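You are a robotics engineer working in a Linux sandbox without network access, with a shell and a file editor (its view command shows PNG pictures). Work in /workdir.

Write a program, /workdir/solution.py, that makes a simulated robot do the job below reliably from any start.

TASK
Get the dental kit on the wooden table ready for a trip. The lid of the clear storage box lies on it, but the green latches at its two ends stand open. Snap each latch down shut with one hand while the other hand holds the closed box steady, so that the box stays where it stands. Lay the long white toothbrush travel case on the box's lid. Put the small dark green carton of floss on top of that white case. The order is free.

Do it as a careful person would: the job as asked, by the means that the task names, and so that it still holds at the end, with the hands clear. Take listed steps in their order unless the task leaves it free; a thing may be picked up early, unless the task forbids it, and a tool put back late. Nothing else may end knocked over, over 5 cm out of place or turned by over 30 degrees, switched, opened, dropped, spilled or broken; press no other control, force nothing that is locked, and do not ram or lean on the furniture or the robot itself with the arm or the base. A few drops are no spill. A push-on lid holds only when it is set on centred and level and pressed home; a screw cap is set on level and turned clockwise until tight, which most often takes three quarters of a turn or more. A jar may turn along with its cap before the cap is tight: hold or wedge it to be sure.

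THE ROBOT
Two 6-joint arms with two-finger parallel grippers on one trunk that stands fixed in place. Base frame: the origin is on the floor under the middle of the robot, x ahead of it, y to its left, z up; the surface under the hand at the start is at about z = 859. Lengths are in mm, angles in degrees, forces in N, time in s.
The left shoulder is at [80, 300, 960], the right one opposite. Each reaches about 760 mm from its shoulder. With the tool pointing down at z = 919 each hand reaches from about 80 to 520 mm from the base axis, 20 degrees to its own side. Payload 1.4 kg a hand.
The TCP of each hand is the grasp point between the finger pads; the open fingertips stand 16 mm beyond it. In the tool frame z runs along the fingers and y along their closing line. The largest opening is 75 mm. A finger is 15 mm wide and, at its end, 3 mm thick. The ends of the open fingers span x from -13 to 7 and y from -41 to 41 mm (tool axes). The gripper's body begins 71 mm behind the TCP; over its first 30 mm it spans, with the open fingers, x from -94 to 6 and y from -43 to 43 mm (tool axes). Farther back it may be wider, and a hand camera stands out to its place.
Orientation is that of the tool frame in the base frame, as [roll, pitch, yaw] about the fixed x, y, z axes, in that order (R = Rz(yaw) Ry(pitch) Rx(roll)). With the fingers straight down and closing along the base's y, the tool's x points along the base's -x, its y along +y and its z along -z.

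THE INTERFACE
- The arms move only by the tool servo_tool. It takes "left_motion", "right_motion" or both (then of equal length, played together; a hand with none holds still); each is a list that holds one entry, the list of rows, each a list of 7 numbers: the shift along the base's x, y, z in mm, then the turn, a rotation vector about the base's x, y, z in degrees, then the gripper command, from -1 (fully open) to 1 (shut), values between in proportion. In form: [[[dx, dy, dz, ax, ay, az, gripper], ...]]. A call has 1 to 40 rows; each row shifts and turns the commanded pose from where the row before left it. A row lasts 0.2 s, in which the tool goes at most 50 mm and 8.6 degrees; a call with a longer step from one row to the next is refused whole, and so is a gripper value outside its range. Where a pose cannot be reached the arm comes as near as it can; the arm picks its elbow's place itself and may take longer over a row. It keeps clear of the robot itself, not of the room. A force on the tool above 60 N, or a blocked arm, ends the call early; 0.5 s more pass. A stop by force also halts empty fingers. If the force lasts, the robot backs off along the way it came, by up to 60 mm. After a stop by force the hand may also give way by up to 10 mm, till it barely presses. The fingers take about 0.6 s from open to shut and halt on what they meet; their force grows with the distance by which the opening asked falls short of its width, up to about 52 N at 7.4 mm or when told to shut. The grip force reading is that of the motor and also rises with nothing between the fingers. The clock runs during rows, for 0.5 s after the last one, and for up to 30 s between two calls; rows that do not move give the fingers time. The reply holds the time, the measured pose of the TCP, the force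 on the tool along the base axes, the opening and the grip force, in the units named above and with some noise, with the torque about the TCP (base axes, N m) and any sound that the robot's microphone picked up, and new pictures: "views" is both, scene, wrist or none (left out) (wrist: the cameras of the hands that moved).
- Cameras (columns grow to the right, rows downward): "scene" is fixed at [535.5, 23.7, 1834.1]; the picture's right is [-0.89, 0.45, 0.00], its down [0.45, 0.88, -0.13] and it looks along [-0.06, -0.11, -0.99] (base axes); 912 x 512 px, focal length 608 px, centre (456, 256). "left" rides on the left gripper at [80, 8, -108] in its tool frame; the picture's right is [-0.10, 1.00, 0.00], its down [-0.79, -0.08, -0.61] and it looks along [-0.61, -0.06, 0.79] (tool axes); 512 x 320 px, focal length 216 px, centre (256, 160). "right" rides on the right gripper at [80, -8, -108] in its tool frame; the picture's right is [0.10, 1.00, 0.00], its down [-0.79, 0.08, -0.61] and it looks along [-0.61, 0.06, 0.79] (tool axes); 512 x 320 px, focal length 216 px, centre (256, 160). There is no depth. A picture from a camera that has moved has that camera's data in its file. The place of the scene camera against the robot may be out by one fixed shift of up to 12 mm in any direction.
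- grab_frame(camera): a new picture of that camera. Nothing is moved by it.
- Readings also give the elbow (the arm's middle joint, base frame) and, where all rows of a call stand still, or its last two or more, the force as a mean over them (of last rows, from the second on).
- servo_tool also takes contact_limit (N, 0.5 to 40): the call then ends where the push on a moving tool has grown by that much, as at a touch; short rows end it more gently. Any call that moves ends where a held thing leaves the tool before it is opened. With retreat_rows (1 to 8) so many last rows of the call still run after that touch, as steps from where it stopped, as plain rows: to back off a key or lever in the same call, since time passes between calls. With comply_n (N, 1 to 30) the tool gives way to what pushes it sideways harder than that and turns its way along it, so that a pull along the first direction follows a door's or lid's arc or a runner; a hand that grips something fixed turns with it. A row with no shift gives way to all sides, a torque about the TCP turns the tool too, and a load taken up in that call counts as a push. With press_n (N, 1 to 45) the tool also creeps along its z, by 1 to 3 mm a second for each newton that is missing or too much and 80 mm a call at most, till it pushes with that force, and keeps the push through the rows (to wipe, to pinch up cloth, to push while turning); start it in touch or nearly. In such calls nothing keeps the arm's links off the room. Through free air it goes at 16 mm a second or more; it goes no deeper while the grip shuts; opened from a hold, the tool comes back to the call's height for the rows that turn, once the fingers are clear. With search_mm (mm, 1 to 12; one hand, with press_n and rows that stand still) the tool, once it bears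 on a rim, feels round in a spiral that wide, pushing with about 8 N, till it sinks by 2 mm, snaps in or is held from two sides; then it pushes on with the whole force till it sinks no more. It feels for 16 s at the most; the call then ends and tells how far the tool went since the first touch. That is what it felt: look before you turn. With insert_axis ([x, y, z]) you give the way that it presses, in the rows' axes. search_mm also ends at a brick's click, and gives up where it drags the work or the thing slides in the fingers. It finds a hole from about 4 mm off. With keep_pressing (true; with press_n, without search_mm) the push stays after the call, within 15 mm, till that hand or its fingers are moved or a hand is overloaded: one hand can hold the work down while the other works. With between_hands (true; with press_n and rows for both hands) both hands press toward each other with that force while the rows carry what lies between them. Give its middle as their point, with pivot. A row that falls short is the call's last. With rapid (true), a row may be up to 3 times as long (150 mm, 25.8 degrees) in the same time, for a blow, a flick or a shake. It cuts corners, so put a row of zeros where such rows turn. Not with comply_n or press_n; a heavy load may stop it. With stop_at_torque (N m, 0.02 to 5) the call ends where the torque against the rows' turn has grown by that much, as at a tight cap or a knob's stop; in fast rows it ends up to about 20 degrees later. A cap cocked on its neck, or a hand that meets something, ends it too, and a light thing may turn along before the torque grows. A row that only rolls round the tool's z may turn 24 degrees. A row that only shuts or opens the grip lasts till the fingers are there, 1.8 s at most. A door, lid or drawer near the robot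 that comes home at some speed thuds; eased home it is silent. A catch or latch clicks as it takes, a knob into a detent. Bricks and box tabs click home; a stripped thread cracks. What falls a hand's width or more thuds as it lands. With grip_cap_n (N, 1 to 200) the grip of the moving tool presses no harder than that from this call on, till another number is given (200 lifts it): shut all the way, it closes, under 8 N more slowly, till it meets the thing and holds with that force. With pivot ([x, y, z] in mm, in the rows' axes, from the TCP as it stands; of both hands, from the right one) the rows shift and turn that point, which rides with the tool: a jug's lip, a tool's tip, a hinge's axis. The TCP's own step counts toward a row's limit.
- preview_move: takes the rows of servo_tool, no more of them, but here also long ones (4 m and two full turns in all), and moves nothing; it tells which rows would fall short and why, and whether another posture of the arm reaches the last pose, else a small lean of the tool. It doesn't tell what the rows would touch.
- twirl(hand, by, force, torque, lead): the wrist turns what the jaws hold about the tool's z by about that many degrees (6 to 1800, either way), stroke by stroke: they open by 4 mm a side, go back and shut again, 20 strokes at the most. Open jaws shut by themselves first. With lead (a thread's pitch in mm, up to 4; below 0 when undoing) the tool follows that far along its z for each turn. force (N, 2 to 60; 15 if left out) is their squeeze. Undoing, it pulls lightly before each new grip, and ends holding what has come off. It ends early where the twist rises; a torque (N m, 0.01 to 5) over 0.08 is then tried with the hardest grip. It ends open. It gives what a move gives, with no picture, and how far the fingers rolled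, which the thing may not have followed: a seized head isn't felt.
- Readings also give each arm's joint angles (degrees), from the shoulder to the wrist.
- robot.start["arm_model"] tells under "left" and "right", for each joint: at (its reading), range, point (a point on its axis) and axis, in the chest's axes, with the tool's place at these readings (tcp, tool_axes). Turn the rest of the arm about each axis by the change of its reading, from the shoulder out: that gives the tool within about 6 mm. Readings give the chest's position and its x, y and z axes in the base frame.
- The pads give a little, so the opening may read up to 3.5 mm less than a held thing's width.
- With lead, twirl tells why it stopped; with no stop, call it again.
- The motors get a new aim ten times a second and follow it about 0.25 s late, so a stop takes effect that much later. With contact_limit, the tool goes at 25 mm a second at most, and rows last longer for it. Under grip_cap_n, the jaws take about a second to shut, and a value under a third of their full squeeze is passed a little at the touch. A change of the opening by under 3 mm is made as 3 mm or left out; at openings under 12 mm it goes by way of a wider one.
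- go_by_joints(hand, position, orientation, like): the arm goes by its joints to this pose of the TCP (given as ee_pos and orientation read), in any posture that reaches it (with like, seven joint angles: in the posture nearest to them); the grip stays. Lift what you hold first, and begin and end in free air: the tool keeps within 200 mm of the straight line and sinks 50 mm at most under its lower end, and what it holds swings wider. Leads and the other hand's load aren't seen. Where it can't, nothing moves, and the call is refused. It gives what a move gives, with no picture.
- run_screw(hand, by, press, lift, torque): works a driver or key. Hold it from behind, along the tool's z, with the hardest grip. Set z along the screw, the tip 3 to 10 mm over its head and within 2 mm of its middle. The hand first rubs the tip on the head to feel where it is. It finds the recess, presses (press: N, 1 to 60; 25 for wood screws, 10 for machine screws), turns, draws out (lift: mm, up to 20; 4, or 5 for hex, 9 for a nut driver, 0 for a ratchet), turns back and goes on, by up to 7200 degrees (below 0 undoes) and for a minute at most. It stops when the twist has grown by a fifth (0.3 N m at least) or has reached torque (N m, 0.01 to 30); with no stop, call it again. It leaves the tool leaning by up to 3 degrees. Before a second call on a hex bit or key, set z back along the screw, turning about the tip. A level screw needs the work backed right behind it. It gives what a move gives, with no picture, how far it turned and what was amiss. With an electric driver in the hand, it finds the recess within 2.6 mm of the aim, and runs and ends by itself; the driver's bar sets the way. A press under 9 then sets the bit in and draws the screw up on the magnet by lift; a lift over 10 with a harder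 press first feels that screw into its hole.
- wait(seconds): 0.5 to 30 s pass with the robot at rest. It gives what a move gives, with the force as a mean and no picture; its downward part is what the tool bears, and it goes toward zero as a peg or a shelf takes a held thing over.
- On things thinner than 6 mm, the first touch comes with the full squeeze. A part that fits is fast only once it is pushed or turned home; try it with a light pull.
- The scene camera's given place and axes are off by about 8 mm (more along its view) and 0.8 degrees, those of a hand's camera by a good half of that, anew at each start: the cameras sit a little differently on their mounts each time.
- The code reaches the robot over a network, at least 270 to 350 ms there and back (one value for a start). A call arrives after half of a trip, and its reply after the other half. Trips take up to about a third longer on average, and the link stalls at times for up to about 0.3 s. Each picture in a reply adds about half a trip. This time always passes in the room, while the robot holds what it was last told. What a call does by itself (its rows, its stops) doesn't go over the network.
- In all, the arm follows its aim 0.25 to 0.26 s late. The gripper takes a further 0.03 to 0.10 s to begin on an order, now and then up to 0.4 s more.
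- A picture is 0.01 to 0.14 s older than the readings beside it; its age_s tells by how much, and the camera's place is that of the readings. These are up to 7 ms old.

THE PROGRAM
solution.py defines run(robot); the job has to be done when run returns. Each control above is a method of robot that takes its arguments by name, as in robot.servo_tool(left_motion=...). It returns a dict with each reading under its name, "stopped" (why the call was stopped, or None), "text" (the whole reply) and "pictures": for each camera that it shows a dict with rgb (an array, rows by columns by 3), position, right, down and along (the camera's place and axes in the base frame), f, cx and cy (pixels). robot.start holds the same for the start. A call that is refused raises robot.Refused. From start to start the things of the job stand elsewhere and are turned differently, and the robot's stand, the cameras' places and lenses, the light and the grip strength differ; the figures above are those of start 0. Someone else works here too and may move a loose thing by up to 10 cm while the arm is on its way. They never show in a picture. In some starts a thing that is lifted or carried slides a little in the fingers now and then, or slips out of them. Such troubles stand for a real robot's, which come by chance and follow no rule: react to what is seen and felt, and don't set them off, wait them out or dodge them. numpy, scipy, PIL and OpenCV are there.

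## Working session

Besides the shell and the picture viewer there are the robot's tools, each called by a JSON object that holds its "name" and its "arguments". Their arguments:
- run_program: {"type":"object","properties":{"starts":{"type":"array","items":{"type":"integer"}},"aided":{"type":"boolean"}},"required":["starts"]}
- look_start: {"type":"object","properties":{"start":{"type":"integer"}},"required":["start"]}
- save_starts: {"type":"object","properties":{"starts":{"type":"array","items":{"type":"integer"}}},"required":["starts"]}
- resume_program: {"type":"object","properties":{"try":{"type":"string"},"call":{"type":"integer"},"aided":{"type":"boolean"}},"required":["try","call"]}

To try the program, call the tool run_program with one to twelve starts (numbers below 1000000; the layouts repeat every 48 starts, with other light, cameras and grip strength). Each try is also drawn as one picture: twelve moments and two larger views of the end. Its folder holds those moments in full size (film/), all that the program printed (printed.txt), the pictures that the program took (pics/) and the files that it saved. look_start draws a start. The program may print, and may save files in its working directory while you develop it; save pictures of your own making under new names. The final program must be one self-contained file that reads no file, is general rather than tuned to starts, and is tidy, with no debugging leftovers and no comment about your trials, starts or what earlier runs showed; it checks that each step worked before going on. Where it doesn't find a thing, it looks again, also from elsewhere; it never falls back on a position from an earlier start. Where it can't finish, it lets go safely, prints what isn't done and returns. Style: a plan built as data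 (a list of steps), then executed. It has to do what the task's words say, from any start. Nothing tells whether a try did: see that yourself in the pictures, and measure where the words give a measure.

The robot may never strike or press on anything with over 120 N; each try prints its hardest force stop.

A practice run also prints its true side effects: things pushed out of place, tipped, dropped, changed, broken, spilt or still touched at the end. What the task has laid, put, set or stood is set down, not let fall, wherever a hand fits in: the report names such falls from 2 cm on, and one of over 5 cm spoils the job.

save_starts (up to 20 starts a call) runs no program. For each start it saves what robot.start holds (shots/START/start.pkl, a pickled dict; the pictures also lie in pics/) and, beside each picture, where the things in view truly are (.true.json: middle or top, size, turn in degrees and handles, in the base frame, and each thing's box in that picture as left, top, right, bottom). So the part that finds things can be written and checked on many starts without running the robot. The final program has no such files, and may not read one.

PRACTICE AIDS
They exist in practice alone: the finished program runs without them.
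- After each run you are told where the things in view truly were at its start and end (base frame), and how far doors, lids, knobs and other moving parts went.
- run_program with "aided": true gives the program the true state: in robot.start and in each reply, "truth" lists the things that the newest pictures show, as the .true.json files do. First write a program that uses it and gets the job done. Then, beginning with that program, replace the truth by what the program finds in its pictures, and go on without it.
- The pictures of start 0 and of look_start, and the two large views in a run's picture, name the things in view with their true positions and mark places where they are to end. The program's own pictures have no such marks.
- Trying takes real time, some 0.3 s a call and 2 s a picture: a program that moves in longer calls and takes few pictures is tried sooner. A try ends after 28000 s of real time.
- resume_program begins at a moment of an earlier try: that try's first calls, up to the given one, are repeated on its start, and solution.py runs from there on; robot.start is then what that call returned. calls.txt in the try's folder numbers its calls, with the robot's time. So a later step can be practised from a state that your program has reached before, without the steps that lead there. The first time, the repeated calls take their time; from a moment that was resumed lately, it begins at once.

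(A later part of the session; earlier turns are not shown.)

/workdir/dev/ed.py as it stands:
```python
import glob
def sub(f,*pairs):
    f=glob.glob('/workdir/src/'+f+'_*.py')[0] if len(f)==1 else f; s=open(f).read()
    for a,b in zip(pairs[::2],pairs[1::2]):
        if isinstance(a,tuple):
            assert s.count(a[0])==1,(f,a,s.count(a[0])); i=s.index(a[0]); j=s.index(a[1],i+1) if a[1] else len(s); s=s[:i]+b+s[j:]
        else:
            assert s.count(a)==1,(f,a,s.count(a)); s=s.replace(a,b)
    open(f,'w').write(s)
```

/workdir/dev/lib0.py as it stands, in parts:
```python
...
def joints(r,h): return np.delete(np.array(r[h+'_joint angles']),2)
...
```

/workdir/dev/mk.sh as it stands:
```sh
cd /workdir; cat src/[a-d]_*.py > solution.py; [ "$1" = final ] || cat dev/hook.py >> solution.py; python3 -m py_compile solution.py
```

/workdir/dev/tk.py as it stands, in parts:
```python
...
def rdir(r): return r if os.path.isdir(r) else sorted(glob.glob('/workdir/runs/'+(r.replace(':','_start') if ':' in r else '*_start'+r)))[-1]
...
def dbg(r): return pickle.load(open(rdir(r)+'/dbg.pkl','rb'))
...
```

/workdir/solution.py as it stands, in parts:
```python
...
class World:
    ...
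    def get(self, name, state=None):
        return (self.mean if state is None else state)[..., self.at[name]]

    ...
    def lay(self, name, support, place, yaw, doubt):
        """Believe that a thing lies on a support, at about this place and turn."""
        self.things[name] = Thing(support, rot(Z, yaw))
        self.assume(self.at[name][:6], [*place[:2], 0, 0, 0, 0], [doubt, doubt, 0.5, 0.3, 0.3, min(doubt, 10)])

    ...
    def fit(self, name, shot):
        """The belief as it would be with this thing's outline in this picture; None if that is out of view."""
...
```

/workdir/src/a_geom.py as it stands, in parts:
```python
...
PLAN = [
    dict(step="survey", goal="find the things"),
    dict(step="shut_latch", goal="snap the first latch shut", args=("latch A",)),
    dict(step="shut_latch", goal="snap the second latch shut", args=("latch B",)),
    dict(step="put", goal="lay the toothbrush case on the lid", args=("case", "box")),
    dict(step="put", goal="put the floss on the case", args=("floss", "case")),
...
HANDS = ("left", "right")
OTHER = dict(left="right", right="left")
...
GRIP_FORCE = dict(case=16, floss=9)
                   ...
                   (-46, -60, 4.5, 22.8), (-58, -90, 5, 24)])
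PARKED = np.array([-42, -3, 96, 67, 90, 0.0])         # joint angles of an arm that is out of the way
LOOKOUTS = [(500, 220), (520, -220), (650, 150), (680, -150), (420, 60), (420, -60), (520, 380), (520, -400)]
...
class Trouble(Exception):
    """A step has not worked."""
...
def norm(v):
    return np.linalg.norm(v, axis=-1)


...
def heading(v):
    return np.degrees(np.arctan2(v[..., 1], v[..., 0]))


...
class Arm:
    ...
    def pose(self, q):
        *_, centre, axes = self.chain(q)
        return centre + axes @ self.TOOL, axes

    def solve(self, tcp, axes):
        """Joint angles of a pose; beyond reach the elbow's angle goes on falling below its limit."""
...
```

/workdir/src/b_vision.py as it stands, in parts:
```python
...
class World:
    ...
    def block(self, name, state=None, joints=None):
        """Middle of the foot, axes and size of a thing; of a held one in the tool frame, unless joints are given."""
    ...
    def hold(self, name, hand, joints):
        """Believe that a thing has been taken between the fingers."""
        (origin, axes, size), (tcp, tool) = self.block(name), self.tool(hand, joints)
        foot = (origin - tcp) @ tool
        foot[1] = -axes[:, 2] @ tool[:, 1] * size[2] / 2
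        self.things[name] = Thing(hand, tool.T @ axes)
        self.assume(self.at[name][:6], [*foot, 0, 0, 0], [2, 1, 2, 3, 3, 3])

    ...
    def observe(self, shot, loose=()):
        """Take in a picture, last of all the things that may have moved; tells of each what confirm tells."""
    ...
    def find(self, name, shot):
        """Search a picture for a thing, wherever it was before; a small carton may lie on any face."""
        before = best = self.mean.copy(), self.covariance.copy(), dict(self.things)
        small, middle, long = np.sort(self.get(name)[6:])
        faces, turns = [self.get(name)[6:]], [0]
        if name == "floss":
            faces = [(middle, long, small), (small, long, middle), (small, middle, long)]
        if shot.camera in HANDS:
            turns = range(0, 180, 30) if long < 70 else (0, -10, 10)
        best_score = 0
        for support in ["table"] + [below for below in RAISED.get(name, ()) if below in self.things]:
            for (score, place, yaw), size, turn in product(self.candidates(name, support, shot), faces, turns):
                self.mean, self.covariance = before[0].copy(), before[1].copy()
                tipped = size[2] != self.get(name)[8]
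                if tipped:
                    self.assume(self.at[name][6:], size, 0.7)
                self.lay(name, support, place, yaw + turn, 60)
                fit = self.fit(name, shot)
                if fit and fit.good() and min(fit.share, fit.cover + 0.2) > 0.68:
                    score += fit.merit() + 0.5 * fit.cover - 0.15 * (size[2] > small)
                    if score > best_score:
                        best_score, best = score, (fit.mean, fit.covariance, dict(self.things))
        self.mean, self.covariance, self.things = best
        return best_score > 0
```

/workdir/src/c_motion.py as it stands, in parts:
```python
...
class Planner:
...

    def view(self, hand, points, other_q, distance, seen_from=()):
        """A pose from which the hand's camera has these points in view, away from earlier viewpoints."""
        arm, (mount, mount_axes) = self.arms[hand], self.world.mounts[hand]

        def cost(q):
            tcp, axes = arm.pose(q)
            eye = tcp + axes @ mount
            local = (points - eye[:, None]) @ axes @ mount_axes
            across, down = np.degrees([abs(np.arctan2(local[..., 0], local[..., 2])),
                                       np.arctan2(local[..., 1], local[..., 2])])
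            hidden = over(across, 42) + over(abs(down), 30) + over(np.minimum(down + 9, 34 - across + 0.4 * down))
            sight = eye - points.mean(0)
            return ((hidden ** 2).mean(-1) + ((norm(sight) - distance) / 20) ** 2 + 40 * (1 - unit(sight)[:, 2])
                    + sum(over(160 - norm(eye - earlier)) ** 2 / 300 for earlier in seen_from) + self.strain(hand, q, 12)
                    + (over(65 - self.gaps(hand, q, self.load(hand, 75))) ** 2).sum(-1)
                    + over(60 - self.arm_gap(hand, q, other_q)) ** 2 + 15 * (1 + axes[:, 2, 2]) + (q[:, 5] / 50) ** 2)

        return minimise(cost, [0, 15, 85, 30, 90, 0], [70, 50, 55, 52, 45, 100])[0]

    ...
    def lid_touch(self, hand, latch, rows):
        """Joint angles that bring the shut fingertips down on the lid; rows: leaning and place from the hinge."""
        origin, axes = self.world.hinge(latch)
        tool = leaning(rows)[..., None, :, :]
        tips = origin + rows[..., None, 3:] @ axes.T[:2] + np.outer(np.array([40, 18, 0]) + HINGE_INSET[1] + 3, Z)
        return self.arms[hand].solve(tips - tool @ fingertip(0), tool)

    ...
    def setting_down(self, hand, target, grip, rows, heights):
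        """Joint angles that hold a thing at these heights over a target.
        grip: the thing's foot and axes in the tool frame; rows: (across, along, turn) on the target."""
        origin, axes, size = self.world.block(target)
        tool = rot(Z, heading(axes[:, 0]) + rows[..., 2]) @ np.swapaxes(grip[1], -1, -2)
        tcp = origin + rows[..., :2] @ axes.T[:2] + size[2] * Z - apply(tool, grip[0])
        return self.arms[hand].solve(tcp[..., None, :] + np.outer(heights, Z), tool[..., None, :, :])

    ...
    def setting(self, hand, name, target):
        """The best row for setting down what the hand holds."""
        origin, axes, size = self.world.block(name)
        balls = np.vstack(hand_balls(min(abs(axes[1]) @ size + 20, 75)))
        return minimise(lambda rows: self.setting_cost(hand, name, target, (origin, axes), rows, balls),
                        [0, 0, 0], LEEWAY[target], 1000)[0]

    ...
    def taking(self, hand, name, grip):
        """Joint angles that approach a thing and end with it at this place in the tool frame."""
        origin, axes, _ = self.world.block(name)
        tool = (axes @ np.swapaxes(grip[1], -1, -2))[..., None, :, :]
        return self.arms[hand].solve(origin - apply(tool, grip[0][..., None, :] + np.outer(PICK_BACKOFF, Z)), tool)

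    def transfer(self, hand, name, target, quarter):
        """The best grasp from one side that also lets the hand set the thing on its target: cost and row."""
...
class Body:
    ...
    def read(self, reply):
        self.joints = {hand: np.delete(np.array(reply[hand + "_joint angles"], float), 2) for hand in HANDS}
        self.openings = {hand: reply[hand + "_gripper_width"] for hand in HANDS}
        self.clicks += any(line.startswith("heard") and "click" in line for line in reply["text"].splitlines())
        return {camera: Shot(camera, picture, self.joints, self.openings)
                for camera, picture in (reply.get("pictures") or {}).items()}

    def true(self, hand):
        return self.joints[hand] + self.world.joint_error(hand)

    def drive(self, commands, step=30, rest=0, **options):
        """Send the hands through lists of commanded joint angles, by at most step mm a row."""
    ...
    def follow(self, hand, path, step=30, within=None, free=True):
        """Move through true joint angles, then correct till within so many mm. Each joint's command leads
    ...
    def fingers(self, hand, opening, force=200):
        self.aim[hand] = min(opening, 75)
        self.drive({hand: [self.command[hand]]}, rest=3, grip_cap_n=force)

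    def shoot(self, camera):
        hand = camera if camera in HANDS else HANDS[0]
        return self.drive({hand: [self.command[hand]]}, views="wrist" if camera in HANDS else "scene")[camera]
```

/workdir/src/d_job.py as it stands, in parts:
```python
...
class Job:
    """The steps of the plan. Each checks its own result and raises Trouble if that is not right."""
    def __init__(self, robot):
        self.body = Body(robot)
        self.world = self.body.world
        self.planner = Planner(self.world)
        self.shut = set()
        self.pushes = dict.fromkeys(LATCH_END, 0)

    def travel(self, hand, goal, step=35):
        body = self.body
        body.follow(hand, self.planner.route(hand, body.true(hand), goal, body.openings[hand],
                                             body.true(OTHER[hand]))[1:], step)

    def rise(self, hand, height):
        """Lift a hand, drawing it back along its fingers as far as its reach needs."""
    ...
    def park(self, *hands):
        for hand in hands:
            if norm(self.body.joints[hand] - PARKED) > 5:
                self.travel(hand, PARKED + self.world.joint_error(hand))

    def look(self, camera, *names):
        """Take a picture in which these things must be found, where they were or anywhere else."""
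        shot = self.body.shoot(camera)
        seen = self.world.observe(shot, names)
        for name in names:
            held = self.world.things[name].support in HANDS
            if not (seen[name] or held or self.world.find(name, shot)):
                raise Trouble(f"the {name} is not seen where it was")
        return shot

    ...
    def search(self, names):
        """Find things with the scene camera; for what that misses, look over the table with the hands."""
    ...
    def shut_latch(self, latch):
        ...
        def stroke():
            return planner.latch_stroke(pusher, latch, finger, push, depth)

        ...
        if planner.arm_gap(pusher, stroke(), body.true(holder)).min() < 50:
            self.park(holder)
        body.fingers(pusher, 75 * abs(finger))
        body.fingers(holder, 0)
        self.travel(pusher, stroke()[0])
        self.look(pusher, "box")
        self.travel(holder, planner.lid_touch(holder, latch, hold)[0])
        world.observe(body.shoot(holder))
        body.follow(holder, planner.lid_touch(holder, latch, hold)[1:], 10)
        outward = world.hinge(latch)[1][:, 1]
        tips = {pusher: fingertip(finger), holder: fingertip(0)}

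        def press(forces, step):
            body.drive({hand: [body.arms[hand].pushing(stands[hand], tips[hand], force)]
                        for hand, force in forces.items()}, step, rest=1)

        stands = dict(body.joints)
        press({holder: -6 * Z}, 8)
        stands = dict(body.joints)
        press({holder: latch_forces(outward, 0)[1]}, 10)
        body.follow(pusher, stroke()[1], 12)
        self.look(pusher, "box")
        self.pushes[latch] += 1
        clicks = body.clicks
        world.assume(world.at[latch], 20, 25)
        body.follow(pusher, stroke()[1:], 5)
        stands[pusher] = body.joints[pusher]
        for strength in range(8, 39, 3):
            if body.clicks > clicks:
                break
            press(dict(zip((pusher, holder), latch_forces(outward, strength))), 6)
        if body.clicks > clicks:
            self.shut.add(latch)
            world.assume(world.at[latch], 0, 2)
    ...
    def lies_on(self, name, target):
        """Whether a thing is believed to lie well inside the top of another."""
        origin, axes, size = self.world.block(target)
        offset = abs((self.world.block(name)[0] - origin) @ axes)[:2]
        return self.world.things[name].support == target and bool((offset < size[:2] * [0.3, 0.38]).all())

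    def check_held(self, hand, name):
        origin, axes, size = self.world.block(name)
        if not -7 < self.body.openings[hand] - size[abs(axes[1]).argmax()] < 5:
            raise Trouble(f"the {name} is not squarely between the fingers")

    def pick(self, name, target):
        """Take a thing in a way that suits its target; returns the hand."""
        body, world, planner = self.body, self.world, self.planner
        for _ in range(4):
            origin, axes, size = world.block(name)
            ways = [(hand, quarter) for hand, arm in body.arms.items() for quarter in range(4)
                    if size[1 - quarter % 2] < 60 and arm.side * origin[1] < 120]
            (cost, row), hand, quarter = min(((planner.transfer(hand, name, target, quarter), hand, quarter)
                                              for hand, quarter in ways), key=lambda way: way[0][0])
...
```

```bash
cd /workdir/dev; python3 - <<'E'
from ed import sub
sub('a','[-42, -3, 96, 67, 90, 0.0])         #','[-27, -15, 106, 72, 90, 0.0])       #')
sub('b','min(fit.share, fit.cover + 0.2) > 0.68','fit.share > 0.68 and fit.cover > 0.4')
sub('c','[0, 15, 85, 30, 90, 0], [70, 50, 55, 52, 45, 100]','[20, 15, 85, 30, 90, 0], [45, 50, 55, 52, 45, 100]')
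sub('d','''        self.shut = set()
''','''        self.shut, self.taken_at = set(), {}
''',
'body.follow(holder, planner.lid_touch(holder, latch, hold)[1:], 10)','body.follow(holder, planner.lid_touch(holder, latch, hold)[1:], 10, free=False)',
'body.follow(pusher, stroke()[1:], 5)','body.follow(pusher, stroke()[1:], 5, free=False)',
('    def pick(',''),'''    def reach_for(self, name, target):
        """Bring open fingers round a thing in a way that suits its target, looking on the way.
        Returns the hand, or None if the thing has been moved meanwhile."""
        body, world, planner = self.body, self.world, self.planner
        origin, axes, size = world.block(name)
        ways = [(hand, quarter) for hand, arm in body.arms.items() for quarter in range(4)
                if size[1 - quarter % 2] < 60 and arm.side * origin[1] < 120]
        (cost, row), hand, quarter = min(((planner.transfer(hand, name, target, quarter), hand, quarter)
                                          for hand, quarter in ways), key=lambda way: way[0][0])
        if cost > 1000:
            raise Trouble(f"the {name} cannot be reached")
        grip, opening = planner.grip(name, quarter, row)
        self.park(OTHER[hand])
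        body.fingers(hand, opening)
        self.travel(hand, planner.taking(hand, name, grip)[0])
        for stage in range(3):
            if stage:
                body.follow(hand, planner.taking(hand, name, grip)[1:stage + 1], 10, within=2)
            self.look(hand, name, may_be_hidden=stage == 2)
            place, turn, shape = world.block(name)
            if norm(place - origin) > 8 or norm(np.cross(turn[0], axes[0])) > 0.1 or abs(shape[2] - size[2]) > 4:
                if stage:
                    self.rise(hand, 50)
                return None
            origin = place
        return hand

    def pick(self, name, target):
        """Take a thing and lift it; returns the hand."""
        body, world = self.body, self.world
        hand = next(filter(None, (self.reach_for(name, target) for _ in range(4))), None)
        if not hand:
            raise Trouble(f"the {name} does not stay in one place")
        body.fingers(hand, 0, GRIP_FORCE[name])
        self.taken_at[hand] = body.true(hand), world.things[name].support
        world.hold(name, hand, body.joints)
        self.check_held(hand, name)
        self.rise(hand, 40)
        self.check_held(hand, name)
        return hand

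    def release(self, hand, name, support):
        """Open the fingers from a thing that stands on its support, and draw the hand back."""
        body, world = self.body, self.world
        origin, axes, _ = world.block(name, None, body.joints)
        world.lay(name, support, origin, heading(axes[:, 1]) - 90, 4)
        body.fingers(hand, body.openings[hand] + 22)
        self.rise(hand, 60)

    def put(self, name, target):
        """Carry a thing over its target, lower it there and let go."""
        body, world, planner = self.body, self.world, self.planner
        if self.lies_on(name, target):
            return
        if target != "box" and not self.lies_on(target, "box"):
            raise Trouble(f"the {target} is not in its place")
        hand = self.pick(name, target)

        def above(*heights):
            return planner.setting_down(hand, target, world.block(name), row, heights)

        row = planner.setting(hand, name, target)
        self.travel(hand, above(35)[0], 22)
        if not world.observe(body.shoot(hand), (name, target))[target]:
            shot = body.shoot("scene")
            if world.observe(shot, [target])[target] is False:
                world.find(target, shot)
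        row = planner.setting(hand, name, target)
        if norm(above(35)[0] - body.true(hand)) > 8:
            self.travel(hand, above(30)[0], 15)
        body.follow(hand, above(12), 6, within=2)
        world.observe(body.shoot(hand), [name])
        self.check_held(hand, name)
        body.follow(hand, above(10, -3), 4, free=False)
        self.check_held(hand, name)
        self.release(hand, name, target)
        self.look(hand, name)
        if not self.lies_on(name, target):
            raise Trouble(f"the {name} does not lie well on the {target}")

    def withdraw(self):
        """With the hands parked, see once more that everything is as asked."""
        self.search(list(GRIP_FORCE))
        for entry in PLAN:
            if entry["step"] == "put" and not self.lies_on(*entry["args"]):
                raise Trouble("the {} is not on the {}".format(*entry["args"]))

    def make_safe(self):
        """After trouble: stop pressing, put back what is still held, and lift the hands away."""
        body, world = self.body, self.world
        body.drive({hand: [body.joints[hand]] for hand in HANDS}, 15, rest=4)
        for hand, arm in body.arms.items():
            name = next((name for name, thing in world.things.items() if thing.support == hand), None)
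            if name:
                grasp, support = self.taken_at[hand]
                tcp, axes = arm.pose(grasp)
                if body.openings[hand] > 8 and norm(arm.pose(body.true(hand))[0] - tcp) > 8:
                    self.travel(hand, arm.solve(tcp + 15 * (Z - axes[:, 2]), axes), 20)
                    body.follow(hand, grasp, 5, free=False)
                self.release(hand, name, support)
            elif norm(body.joints[hand] - PARKED) > 5:
                self.rise(hand, 60)


def run(robot):
    job = Job(robot)
    for hand in HANDS:
        job.rise(hand, 130)
    for entry in PLAN:
        for attempt in range(3):
            try:
                getattr(job, entry["step"])(*entry.get("args", ()))
                break
            except Trouble as trouble:
                print(f"{entry['goal']}: {trouble}")
                job.make_safe()
                job.search(["box", *GRIP_FORCE])
''',
('    def look(','    def view('),'''    def look(self, hand, name, may_be_hidden=False):
        """Take a picture in which a thing must be found, where it was or anywhere else."""
        shot = self.body.shoot(hand)
        seen = self.world.observe(shot, [name])[name]
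        if not (seen or (seen is None and may_be_hidden) or self.world.find(name, shot)):
            raise Trouble(f"the {name} is not seen where it was")

''')
E
sh mk.sh; cat > rep.py <<'E'
from tk import *
import re
for r in sys.argv[1:]:
    d=rdir(r); L=open(d+'/log.txt').read().split('\n'); D,MV,st=dbg(r)
    print('==',d[14:],*[l.strip() for l in L if l.startswith(('TROUBLE','END')) or 'Error' in l or (l.startswith('   #'))],sep=' | ')
E
```

```text
(no output)
```

{"name": "run_program", "arguments": {"starts": [1,13,26,9], "aided": true}}

```text
start 1: the program ran to its end; ended at 433 s after 172 calls; force stops 0; side effects: none; picture: runs/009_start1/film.png
truly, at the start (base frame, mm): clear storage box middle [603.0, 62.0, 893.0], turned -175.0 degrees; clear box front latch middle [596.0, 203.0, 940.0], turned to 90.0 degrees (shut 0.0, open 90.0); clear box back latch middle [621.0, -79.0, 940.0], turned to 90.0 degrees (shut 0.0, open 90.0); toothbrush travel case middle [713.0, -183.0, 874.0], turned -14.0 degrees; clear box lid middle [603.0, 62.0, 934.0], turned -175.0 degrees; mint floss pack middle [448.0, 179.0, 867.0], turned -176.0 degrees; whitening strips box middle [582.0, 130.0, 877.0], turned -175.0 degrees; throat lozenges pack middle [654.0, 277.0, 879.0], turned -175.0 degrees; guest towel middle [699.0, -460.0, 859.0], its own corners [[429.0, -327.0, 859.0], [450.0, -618.0, 861.0], [951.0, -587.0, 859.0], [930.0, -296.0, 860.0]], 100% lying open; toothbrush middle [634.0, 53.0, 901.0], turned -175.0 degrees; floss picks box middle [607.0, 22.0, 877.0], turned -175.0 degrees; cotton scarf middle [604.0, 585.0, 858.0], its own corners [[328.0, 815.0, 859.0], [379.0, 321.0, 860.0], [877.0, 359.0, 859.0], [826.0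, 853.0, 859.0]], 100% lying open; rechargeable battery middle [769.0, 155.0, 869.0], turned -89.0 degrees; rechargeable battery middle [771.0, 124.0, 869.0], turned -85.0 degrees; battery tester button middle [806.0, -162.0, 878.0], slid to -0.0 (shut 0.0, open 2.0); rechargeable battery middle [774.0, 93.0, 869.0], turned -81.0 degrees
truly, at the end (base frame, mm): clear storage box middle [603.0, 60.0, 893.0], turned -175.0 degrees; clear box front latch middle [597.0, 193.0, 921.0], turned to -0.0 degrees (shut 0.0, open 90.0); clear box back latch middle [620.0, -72.0, 921.0], turned to -0.0 degrees (shut 0.0, open 90.0); toothbrush travel case middle [597.0, 64.0, 955.0], turned -7.0 degrees; clear box lid middle [603.0, 60.0, 934.0], turned -175.0 degrees; mint floss pack middle [600.0, 103.0, 981.0], turned -110.0 degrees; whitening strips box middle [582.0, 129.0, 877.0], turned -175.0 degrees; throat lozenges pack middle [654.0, 277.0, 879.0], turned -175.0 degrees; toothbrush middle [634.0, 51.0, 901.0], turned -175.0 degrees; floss picks box middle [607.0, 21.0, 877.0], turned -175.0 degrees; cotton scarf middle [604.0, 585.0, 858.0], its own corners [[328.0, 815.0, 859.0], [379.0, 321.0, 860.0], [877.0, 359.0, 859.0], [826.0, 853.0, 859.0]], 100% lying open
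truly, parts that move: clear box front latch turns from 0 (shut) to 90 (open) degrees: 90 at the start, -0 to 90 on the way, -0 at the end; clear box back latch turns from 0 (shut) to 90 (open) degrees: 90 at the start, -0 to 90 on the way, -0 at the end; battery tester button slides from 0 (shut) to 2 (open) mm: -0 at the start, -0 to -0 on the way, -0 at the end; steam iron heat dial turns from 0 (shut) to 270 (open) degrees: 0 at the start, 0 to 0 on the way, 0 at the end
snap the first latch shut: a move ended early (stopped in row 4 (right hand): the arm was blocked (hand on something outside); the commanded pose is now the measured one)
snap the first latch shut: a move ended early (stopped in row 5 (right hand): the arm was blocked; the commanded pose is now the measured one)
snap the first latch shut: a move ended early (out of reach)
put the floss on the case: a move ended early (out of reach)

start 13: the program crashed; ended at 1 s after 1 calls; force stops 0; side effects: none; picture: runs/009_start13/film.png
truly, at the start (base frame, mm): clear storage box middle [501.0, -56.0, 902.0], turned 100.0 degrees; clear box front latch middle [642.0, -37.0, 949.0], turned to 90.0 degrees (shut 0.0, open 90.0); clear box back latch middle [362.0, -85.0, 949.0], turned to 90.0 degrees (shut 0.0, open 90.0); toothbrush travel case middle [535.0, -270.0, 883.0], turned -103.0 degrees; clear box lid middle [501.0, -56.0, 942.0], turned 100.0 degrees; mint floss pack middle [535.0, 159.0, 876.0], turned 104.0 degrees; throat lozenges pack middle [564.0, 209.0, 887.0], turned 174.0 degrees; toothbrush middle [494.0, -88.0, 909.0], turned 100.0 degrees; floss picks box middle [462.0, -63.0, 886.0], turned 100.0 degrees; guest towel middle [565.0, -534.0, 867.0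], its own corners [[327.0, -350.0, 867.0], [289.0, -639.0, 870.0], [786.0, -708.0, 867.0], [825.0, -419.0, 868.0]], 100% lying open; cotton scarf middle [681.0, 509.0, 867.0], its own corners [[456.0, 789.0, 867.0], [408.0, 295.0, 869.0], [904.0, 233.0, 867.0], [952.0, 727.0, 868.0]], 100% lying open; whitening strips box middle [568.0, -30.0, 886.0], turned 100.0 degrees; battery tester button middle [729.0, -264.0, 887.0], slid to -0.0 (shut 0.0, open 2.0); rechargeable battery middle [756.0, 55.0, 877.0], turned -100.0 degrees; battery tester middle [747.0, -253.0, 878.0], turned -104.0 degrees; rechargeable battery middle [753.0, 24.0, 877.0], turned -96.0 degrees
truly, at the end (base frame, mm): clear storage box middle [501.0, -56.0, 902.0], turned 100.0 degrees; clear box front latch middle [642.0, -37.0, 949.0], turned to 90.0 degrees (shut 0.0, open 90.0); clear box back latch middle [362.0, -85.0, 949.0], turned to 90.0 degrees (shut 0.0, open 90.0); toothbrush travel case middle [535.0, -270.0, 883.0], turned -103.0 degrees; clear box lid middle [501.0, -56.0, 942.0], turned 100.0 degrees; mint floss pack middle [535.0, 159.0, 876.0], turned 104.0 degrees; throat lozenges pack middle [564.0, 209.0, 887.0], turned 174.0 degrees; toothbrush middle [494.0, -88.0, 909.0], turned 100.0 degrees; floss picks box middle [462.0, -63.0, 886.0], turned 100.0 degrees; guest towel middle [565.0, -534.0, 867.0], its own corners [[327.0, -350.0, 867.0], [289.0, -639.0, 870.0], [786.0, -708.0, 867.0], [825.0, -419.0, 868.0]], 100% lying open; cotton scarf middle [681.0, 509.0, 867.0], its own corners [[456.0, 789.0, 867.0], [408.0, 295.0, 869.0], [904.0, 233.0, 867.0], [952.0, 727.0, 868.0]], 100% lying open; whitening strips box middle [568.0, -30.0, 886.0], turned 100.0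 degrees; battery tester button middle [729.0, -264.0, 887.0], slid to -0.0 (shut 0.0, open 2.0); rechargeable battery middle [756.0, 55.0, 877.0], turned -100.0 degrees; battery tester middle [747.0, -253.0, 878.0], turned -104.0 degrees; rechargeable battery middle [753.0, 24.0, 877.0], turned -96.0 degrees
truly, parts that move: clear box front latch turns from 0 (shut) to 90 (open) degrees: 90 at the start, 90 to 90 on the way, 90 at the end; clear box back latch turns from 0 (shut) to 90 (open) degrees: 90 at the start, 90 to 90 on the way, 90 at the end; battery tester button slides from 0 (shut) to 2 (open) mm: -0 at the start, -0 to -0 on the way, -0 at the end
Traceback (most recent call last):
  File "solution.py", line 1257, in run
    try: _run(Proxy())
         ~~~~^^^^^^^^^
  File "solution.py", line 1189, in run
    job.rise(hand, 130)
    ~~~~~~~~^^^^^^^^^^^
  File "solution.py", line 961, in rise
    self.body.follow(hand, np.linspace(start, minimise(cost, start, np.full(6, height / 3), 1500, 12)[0], 4)[1:], 20)
    ~~~~~~~~~~~~~~~~^^^^^^^^^^^^^^^^^^^^^^^^^^^^^^^^^^^^^^^^^^^^^^^^^^^^^^^^^^^^^^^^^^^^^^^^^^^^^^^^^^^^^^^^^^^^^^^^^
  File "solution.py", line 1228, in g
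    r=f(s,*a,**k)
  File "solution.py", line 916, in follow
    self.drive({hand: commands}, step, rest=1)
    ~~~~~~~~~~^^^^^^^^^^^^^^^^^^^^^^^^^^^^^^^^
  File "solution.py", line 894, in drive
    reply = self.robot.servo_tool(**{hand + "_motion": [rows(hand, q).tolist()] for hand, q in pieces.items()},
  File "solution.py", line 1217, in f
    r=getattr(robot,k)(**kw); N[0]+=1; note(r)
Refused: -1.0026666666666664 is not a number from -1 to 1

start 26: the program ran to its end; ended at 457 s after 176 calls; force stops 0; side effects: none; picture: runs/009_start26/film.png
truly, at the start (base frame, mm): clear storage box middle [546.0, 24.0, 892.0], turned 97.0 degrees; clear box front latch middle [687.0, 36.0, 939.0], turned to 90.0 degrees (shut 0.0, open 90.0); clear box back latch middle [406.0, 2.0, 939.0], turned to 90.0 degrees (shut 0.0, open 90.0); toothbrush travel case middle [459.0, -179.0, 873.0], turned 129.0 degrees; clear box lid middle [546.0, 24.0, 933.0], turned 97.0 degrees; mint floss pack middle [627.0, 249.0, 867.0], turned -115.0 degrees; throat lozenges pack middle [631.0, 168.0, 879.0], turned 176.0 degrees; floss picks box middle [506.0, 19.0, 876.0], turned 97.0 degrees; whitening strips box middle [613.0, 47.0, 876.0], turned 97.0 degrees; toothbrush middle [537.0, -7.0, 900.0], turned 97.0 degrees; guest towel middle [627.0, -493.0, 858.0], its own corners [[383.0, -318.0, 858.0], [355.0, -608.0, 860.0], [855.0, -659.0, 858.0], [882.0, -369.0, 859.0]], 100% lying open; cotton scarf middle [704.0, 553.0, 858.0], its own corners [[469.0, 825.0, 858.0], [439.0, 330.0, 859.0], [937.0, 286.0, 858.0], [967.0, 781.0, 858.0]], 100% lying open; rechargeable battery middle [796.0, 102.0, 868.0], turned -98.0 degrees
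truly, at the end (base frame, mm): clear storage box middle [512.0, -11.0, 892.0], turned 109.0 degrees; clear box front latch middle [648.0, 30.0, 939.0], turned to 90.0 degrees (shut 0.0, open 90.0); clear box back latch middle [388.0, -59.0, 920.0], turned to -0.0 degrees (shut 0.0, open 90.0); toothbrush travel case middle [512.0, -13.0, 955.0], turned 109.0 degrees; clear box lid middle [512.0, -11.0, 933.0], turned 109.0 degrees; mint floss pack middle [627.0, 249.0, 867.0], turned -115.0 degrees; guest towel middle [627.0, -493.0, 858.0], its own corners [[383.0, -318.0, 858.0], [355.0, -608.0, 860.0], [855.0, -659.0, 858.0], [882.0, -369.0, 859.0]], 100% lying open
truly, parts that move: clear box front latch turns from 0 (shut) to 90 (open) degrees: 90 at the start, 90 to 90 on the way, 90 at the end; clear box back latch turns from 0 (shut) to 90 (open) degrees: 90 at the start, -0 to 90 on the way, -0 at the end; battery tester button slides from 0 (shut) to 2 (open) mm: -0 at the start, -0 to -0 on the way, -0 at the end
snap the first latch shut: a move ended early (stopped in row 5 (right hand): the arm was blocked; the commanded pose is now the measured one)
snap the first latch shut: a move ended early (stopped in row 5 (right hand): the arm was blocked; the commanded pose is now the measured one)
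snap the first latch shut: a move ended early (stopped in row 15 (right hand): the arm was blocked; the commanded pose is now the measured one)
snap the second latch shut: a move ended early (out of reach)
snap the second latch shut: a move ended early (out of reach)
snap the second latch shut: a move ended early (out of reach)
put the floss on the case: the floss is not seen where it was
put the floss on the case: the floss is not seen where it was
put the floss on the case: the floss is not seen where it was
take the hands clear and check the result: the floss is not on the case
take the hands clear and check the result: the floss is not on the case
take the hands clear and check the result: the floss is not on the case

start 9: the program ran to its end; ended at 468 s after 197 calls; force stops 0; side effects: none; picture: runs/009_start9/film.png
truly, at the start (base frame, mm): clear storage box middle [516.0, 36.0, 892.0], turned -123.0 degrees; clear box front latch middle [400.0, 117.0, 939.0], turned to 90.0 degrees (shut 0.0, open 90.0); clear box back latch middle [638.0, -36.0, 939.0], turned to 90.0 degrees (shut 0.0, open 90.0); toothbrush travel case middle [494.0, -182.0, 873.0], turned 72.0 degrees; clear box lid middle [516.0, 36.0, 932.0], turned -123.0 degrees; mint floss pack middle [579.0, 294.0, 866.0], turned 3.0 degrees; throat lozenges pack middle [564.0, 248.0, 877.0], turned 179.0 degrees; guest towel middle [593.0, -449.0, 857.0], its own corners [[340.0, -286.0, 857.0], [327.0, -577.0, 860.0], [829.0, -603.0, 857.0], [842.0, -311.0, 858.0]], 100% lying open; whitening strips box middle [449.0, 61.0, 876.0], turned -123.0 degrees; toothbrush middle [542.0, 55.0, 899.0], turned -123.0 degrees; floss picks box middle [549.0, 14.0,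 876.0], turned -123.0 degrees; battery tester button middle [733.0, -165.0, 877.0], slid to -0.0 (shut 0.0, open 2.0); rechargeable battery middle [732.0, 155.0, 867.0], turned -95.0 degrees; cotton scarf middle [617.0, 600.0, 857.0], its own corners [[369.0, 860.0, 857.0], [364.0, 363.0, 859.0], [863.0, 345.0, 857.0], [868.0, 842.0, 858.0]], 100% lying open; rechargeable battery middle [731.0, 124.0, 867.0], turned -91.0 degrees; battery tester middle [750.0, -153.0, 868.0], turned -99.0 degrees
truly, at the end (base frame, mm): clear storage box middle [491.0, -4.0, 892.0], turned -146.0 degrees; clear box front latch middle [420.0, 112.0, 921.0], turned to 10.1 degrees (shut 0.0, open 90.0); clear box back latch middle [569.0, -112.0, 920.0], turned to -0.0 degrees (shut 0.0, open 90.0); toothbrush travel case middle [507.0, -177.0, 882.0], turned -82.0 degrees; clear box lid middle [491.0, -4.0, 932.0], turned -146.0 degrees; mint floss pack middle [579.0, 294.0, 866.0], turned 3.0 degrees; throat lozenges pack middle [564.0, 248.0, 877.0], turned 179.0 degrees; guest towel middle [593.0, -449.0, 857.0], its own corners [[340.0, -286.0, 857.0], [327.0, -577.0, 860.0], [829.0, -603.0, 857.0], [842.0, -311.0, 858.0]], 100% lying open; whitening strips box middle [440.0, 46.0, 876.0], turned -146.0 degrees; cotton scarf middle [617.0, 600.0, 857.0], its own corners [[369.0, 860.0, 857.0], [364.0, 363.0, 859.0], [863.0, 345.0, 857.0], [868.0, 842.0, 858.0]], 100% lying open
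truly, parts that move: clear box front latch turns from 0 (shut) to 90 (open) degrees: 90 at the start, 7.6 to 90 on the way, 10.1 at the end; clear box back latch turns from 0 (shut) to 90 (open) degrees: 90 at the start, 0 to 90 on the way, -0 at the end; battery tester button slides from 0 (shut) to 2 (open) mm: -0 at the start, -0 to -0 on the way, -0 at the end; steam iron heat dial turns from 0 (shut) to 270 (open) degrees: 0 at the start, 0 to 0 on the way, 0 at the end
snap the first latch shut: a move ended early (stopped in row 5 (right hand): the arm was blocked (hand on something outside); the commanded pose is now the measured one)
snap the first latch shut: a move ended early (stopped in row 6 (right hand): the arm was blocked; the commanded pose is now the measured one)
snap the first latch shut: a move ended early (stopped in row 6 (right hand): the arm was blocked; the commanded pose is now the measured one)
lay the toothbrush case on the lid: the case is not seen where it was
lay the toothbrush case on the lid: the case is not seen where it was
lay the toothbrush case on the lid: the case is not seen where it was
put the floss on the case: the case is not in its place
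put the floss on the case: the case is not in its place
put the floss on the case: the case is not in its place
take the hands clear and check the result: the case is not on the box
take the hands clear and check the result: the case is not on the box
take the hands clear and check the result: the case is not on the box
```

```bash
cd /workdir && ls && wc -l src/*.py && cat src/a_geom.py
```

```text
__pycache__
dev
pics
runs
shots
solution.py
src
start0
  210 src/a_geom.py
  404 src/b_vision.py
  317 src/c_motion.py
  267 src/d_job.py
 1198 total
"""Get the dental kit ready: shut both latches, lay the case on the lid, put the floss on the case.

One Kalman filter holds the places and sizes of the things together with the errors of the cameras
and the joints; it is fed by the outlines seen in the pictures. Hand poses are chosen by a search
over reach and clearance. Forces are made by commanding the soft joints beyond where they stand.
Units: mm, degrees, N.
"""
from dataclasses import dataclass, field
from itertools import product

import cv2
import numpy as np
from scipy.spatial.distance import cdist
from scipy.spatial.transform import Rotation

PLAN = [
    dict(step="survey", goal="find the things"),
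    dict(step="shut_latch", goal="snap the first latch shut", args=("latch A",)),
    dict(step="shut_latch", goal="snap the second latch shut", args=("latch B",)),
    dict(step="put", goal="lay the toothbrush case on the lid", args=("case", "box")),
    dict(step="put", goal="put the floss on the case", args=("floss", "case")),
    dict(step="withdraw", goal="take the hands clear and check the result"),
]

X, Y, Z = np.eye(3)
DOWN = np.diag([-1.0, 1.0, -1.0])
HANDS = ("left", "right")
OTHER = dict(left="right", right="left")

# First guesses (width, length, height), which the pictures then correct.
SIZES = dict(box=(160, 262, 81), lozenges=(24, 49.5, 41.5), floss=(29, 44, 19.3),
             case=(50.5, 194, 33), tester=(62, 89, 22))
TABLE_HEIGHT = 859
RAISED = dict(case=("box",), floss=("box", "case"))   # what a thing may lie on, besides the table
LEEWAY = dict(box=(38, 30, 200), case=(0, 55, 200))   # for what is set on a thing: across, along, turn
GRIP_FORCE = dict(case=16, floss=9)
LATCH_END = {"latch A": 1, "latch B": -1}
HINGE_INSET = (3.4, 4.0)                              # from the lid's end and from its top
LATCH_PLATE = ((-38.7, -2.5, 5), (38.7, 26.5, 8.5))   # of an open latch, from its hinge's middle

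# Sections of a finger in the tool frame: z, back x, front x, thickness.
FINGER = np.array([(16, -4.8, 5.9, 2), (8, -9.9, 5.6, 3.8), (0, -16.3, 5.3, 5.6), (-8, -22.1, 5, 7),
                   (-17, -28.4, 4.8, 10.2), (-26, -34.9, 4.7, 14.2), (-36, -43, 4.6, 18.5),
                   (-46, -60, 4.5, 22.8), (-58, -90, 5, 24)])
PARKED = np.array([-27, -15, 106, 72, 90, 0.0])       # joint angles of an arm that is out of the way
LOOKOUTS = [(500, 220), (520, -220), (650, 150), (680, -150), (420, 60), (420, -60), (520, 380), (520, -400)]
STIFFNESS = np.array([80, 80, 80, 10, 10, 10])        # of the joints, N m per radian


class Trouble(Exception):
    """A step has not worked."""


# ---------------------------------------------------------------- geometry

def norm(v):
    return np.linalg.norm(v, axis=-1)


def unit(v):
    return v / (norm(v)[..., None] + 1e-9)


def over(value, limit=0):
    return np.maximum(value - limit, 0)


def ramp(value, zero, one):
    return np.clip((value - zero) / (one - zero), 0, 1)


def rot(axis, degrees):
    """Rotation matrices about one unit axis."""
    angle, cross = np.radians(degrees)[..., None, None], np.cross(np.eye(3), axis)
    return np.eye(3) + np.sin(angle) * cross + (1 - np.cos(angle)) * (cross @ cross)


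def spin(vector):
    """Rotation matrices of rotation vectors."""
    return Rotation.from_rotvec(np.radians(vector)).as_matrix()


def heading(v):
    return np.degrees(np.arctan2(v[..., 1], v[..., 0]))


def apply(axes, v):
    return (axes @ v[..., None])[..., 0]


def placed(points, origin, axes):
    """Points given in a frame, in that frame's parent."""
    return origin[..., None, :] + points @ np.swapaxes(axes, -1, -2)


def corners(low, high):
    return np.array([[x, y, z] for x in (low[0], high[0]) for y in (low[1], high[1])
                     for z in (low[2], high[2])], float)


def rounded_bar():
    """The toothbrush case at unit size: a rounded section and chamfered ends."""
    angle = np.radians(np.arange(7.5, 360, 15))
    x, z = (np.sign(v) * abs(v) ** (2 / 3.5) for v in (np.cos(angle), np.sin(angle)))
    return np.concatenate([np.c_[x * width, np.full(len(x), end * length), 0.5 + z * height] for end in (1, -1)
                           for width, length, height in ((0.5, 0.487, 0.5), (0.45, 0.5, 0.42))])


BRICK = corners((-0.5, -0.5, 0), (0.5, 0.5, 1))
BAR = rounded_bar()


def block_distance(points, block):
    """Signed distance of points from a block, given as (middle of its foot, axes, size)."""
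    origin, axes, size = block
    beyond = abs((points - origin) @ axes - Z * size / 2) - size / 2
    return norm(over(beyond)) + np.minimum(beyond.max(-1), 0)


def fingertip(finger):
    """In the tool frame: the tip of the shut fingers (0) or of one of the open ones (1, -1)."""
    return np.array([0.5, 38.5 * finger, 14])


def hand_balls(opening):
    """Groups of balls (x, y, z, radius) in the tool frame: two fingers, body, camera."""
    z, back, front, thick = FINGER.T
    radius = thick / 2
    fingers = [np.concatenate([np.c_[x, side * (opening / 2 + radius), z - 1, radius]
                               for x in (back + radius, front - radius)]) for side in (1, -1)]
    reach = max(opening / 2 + 12, 30)
    body = [(x, y, -76, 20) for x in (-8, -44, -80) for y in (-reach, 0, reach)] + [(-44, 0, -125, 38)]
    camera = [(15, 0, -122, 18), (50, 0, -122, 18), (88, 0, -119, 29)]
    return fingers + [np.array(body, float), np.array(camera, float)]


def minimise(cost, centre, spread, count=1500, rounds=8):
    """Random search that breeds the best rows of parameters; returns the best row and its cost."""
    rng = np.random.default_rng(0)
    centre, spread = np.array(centre, float), np.array(spread, float)
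    rows = np.vstack([centre, centre + spread * rng.uniform(-1, 1, (count, len(centre)))])
    costs = cost(rows)
    for k in range(rounds):
        best = np.argsort(costs)[:max(2, count // 60 >> k)]
        new = rows[rng.choice(best, count // 4)]
        new = new + rng.normal(size=new.shape) * spread * 0.2 * 0.68 ** k
        new = np.clip(new, centre - spread, centre + spread)
        rows, costs = np.vstack([rows[best], new]), np.r_[costs[best], cost(new)]
    return rows[costs.argmin()], costs.min()


class Arm:
    """Kinematics of one arm; all methods take stacks of joint angles or poses."""
    SHOULDER, UPPER, FOREARM, DROP = 20, 264, np.array([245, 0, 60.0]), 74
    TOOL = np.array([44, 0, 166.3])

    def __init__(self, hand, start):
        model = start["arm_model"][hand]
        points = np.array(model["point"]) + start["chest position"]
        self.side = 1 if hand == "right" else -1
        self.base = np.r_[points[0, :2], points[1, 2]]
        self.low, self.high = np.delete(model["range"], 2, 0).T
        self.straight = np.degrees(np.arctan2(self.FOREARM[2], self.FOREARM[0]))
        self.low[2] = self.straight + 8

    def chain(self, q):
        """Shoulder, elbow, wrist joint, wrist centre and tool axes."""
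        swing = rot(Z, self.side * q[..., 0])
        upper, fore, wrist = (swing @ rot(Y, q[..., 1:2 + k].sum(-1) - 90 * k) for k in range(3))
        shoulder = self.base + swing @ X * self.SHOULDER
        elbow = shoulder + upper @ Z * self.UPPER
        joint = elbow + fore @ self.FOREARM
        axes = wrist @ rot(X, self.side * (90 - q[..., 4])) @ rot(Z, -self.side * q[..., 5]) @ DOWN
        return shoulder, elbow, joint, joint - wrist @ Z * self.DROP, axes

    def pose(self, q):
        *_, centre, axes = self.chain(q)
        return centre + axes @ self.TOOL, axes

    def solve(self, tcp, axes):
        """Joint angles of a pose; beyond reach the elbow's angle goes on falling below its limit."""
        centre = tcp - axes @ self.TOOL - self.base
        swing = heading(centre)
        wrist = rot(Z, -swing) @ axes @ DOWN
        pitch = np.arctan2(wrist[..., 0, 2], wrist[..., 2, 2])
        lean, roll = np.arcsin(np.clip(wrist[..., 1, 2], -1, 1)), np.arctan2(wrist[..., 1, 0], wrist[..., 1, 1])
        out = norm(centre[..., :2]) + self.DROP * np.sin(pitch) - self.SHOULDER
        up = centre[..., 2] + self.DROP * np.cos(pitch)
        upper, fore = self.UPPER, norm(self.FOREARM)
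        cosine = (out ** 2 + up ** 2 - upper ** 2 - fore ** 2) / (2 * upper * fore)
        bend = np.arccos(np.clip(cosine, -1, 1)) - 2 * over(cosine, 1)
        lift = np.arctan2(out, up) - np.arctan2(fore * np.sin(bend), upper + fore * np.cos(bend))
        lift, bend, pitch, lean, roll = np.degrees(np.broadcast_arrays(lift, bend, pitch, lean, roll))
        bend = bend + self.straight
        return np.stack([self.side * swing, lift, bend, pitch - lift - bend + 180,
                         90 + self.side * lean, -self.side * roll], -1)

    def pushing(self, q, tip, force):
        """The command under which a fingertip that is held at q pushes with this force."""
        tcp, axes = self.pose(q[..., None, :] + np.vstack([np.zeros(6), 0.01 * np.eye(6)]))
        tip = tcp + axes @ tip
        torque = (tip[..., 1:, :] - tip[..., :1, :]) @ force / np.radians(0.01) / 1000
        return q + np.degrees(torque / STIFFNESS)

    def balls(self, q, hand):
        """Centres and radii of the hand's balls, followed by those along the arm."""
        shoulder, elbow, joint, centre, axes = self.chain(q)
        links = [centre, *np.linspace(joint, elbow, 5), (elbow + shoulder) / 2]
        tool = placed(hand[:, :3], centre + axes @ self.TOOL, axes)
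        return np.concatenate([tool, np.stack(links, -2)], -2), np.r_[hand[:, 3], 55, 48, 40, 40, 40, 55, 45]
```

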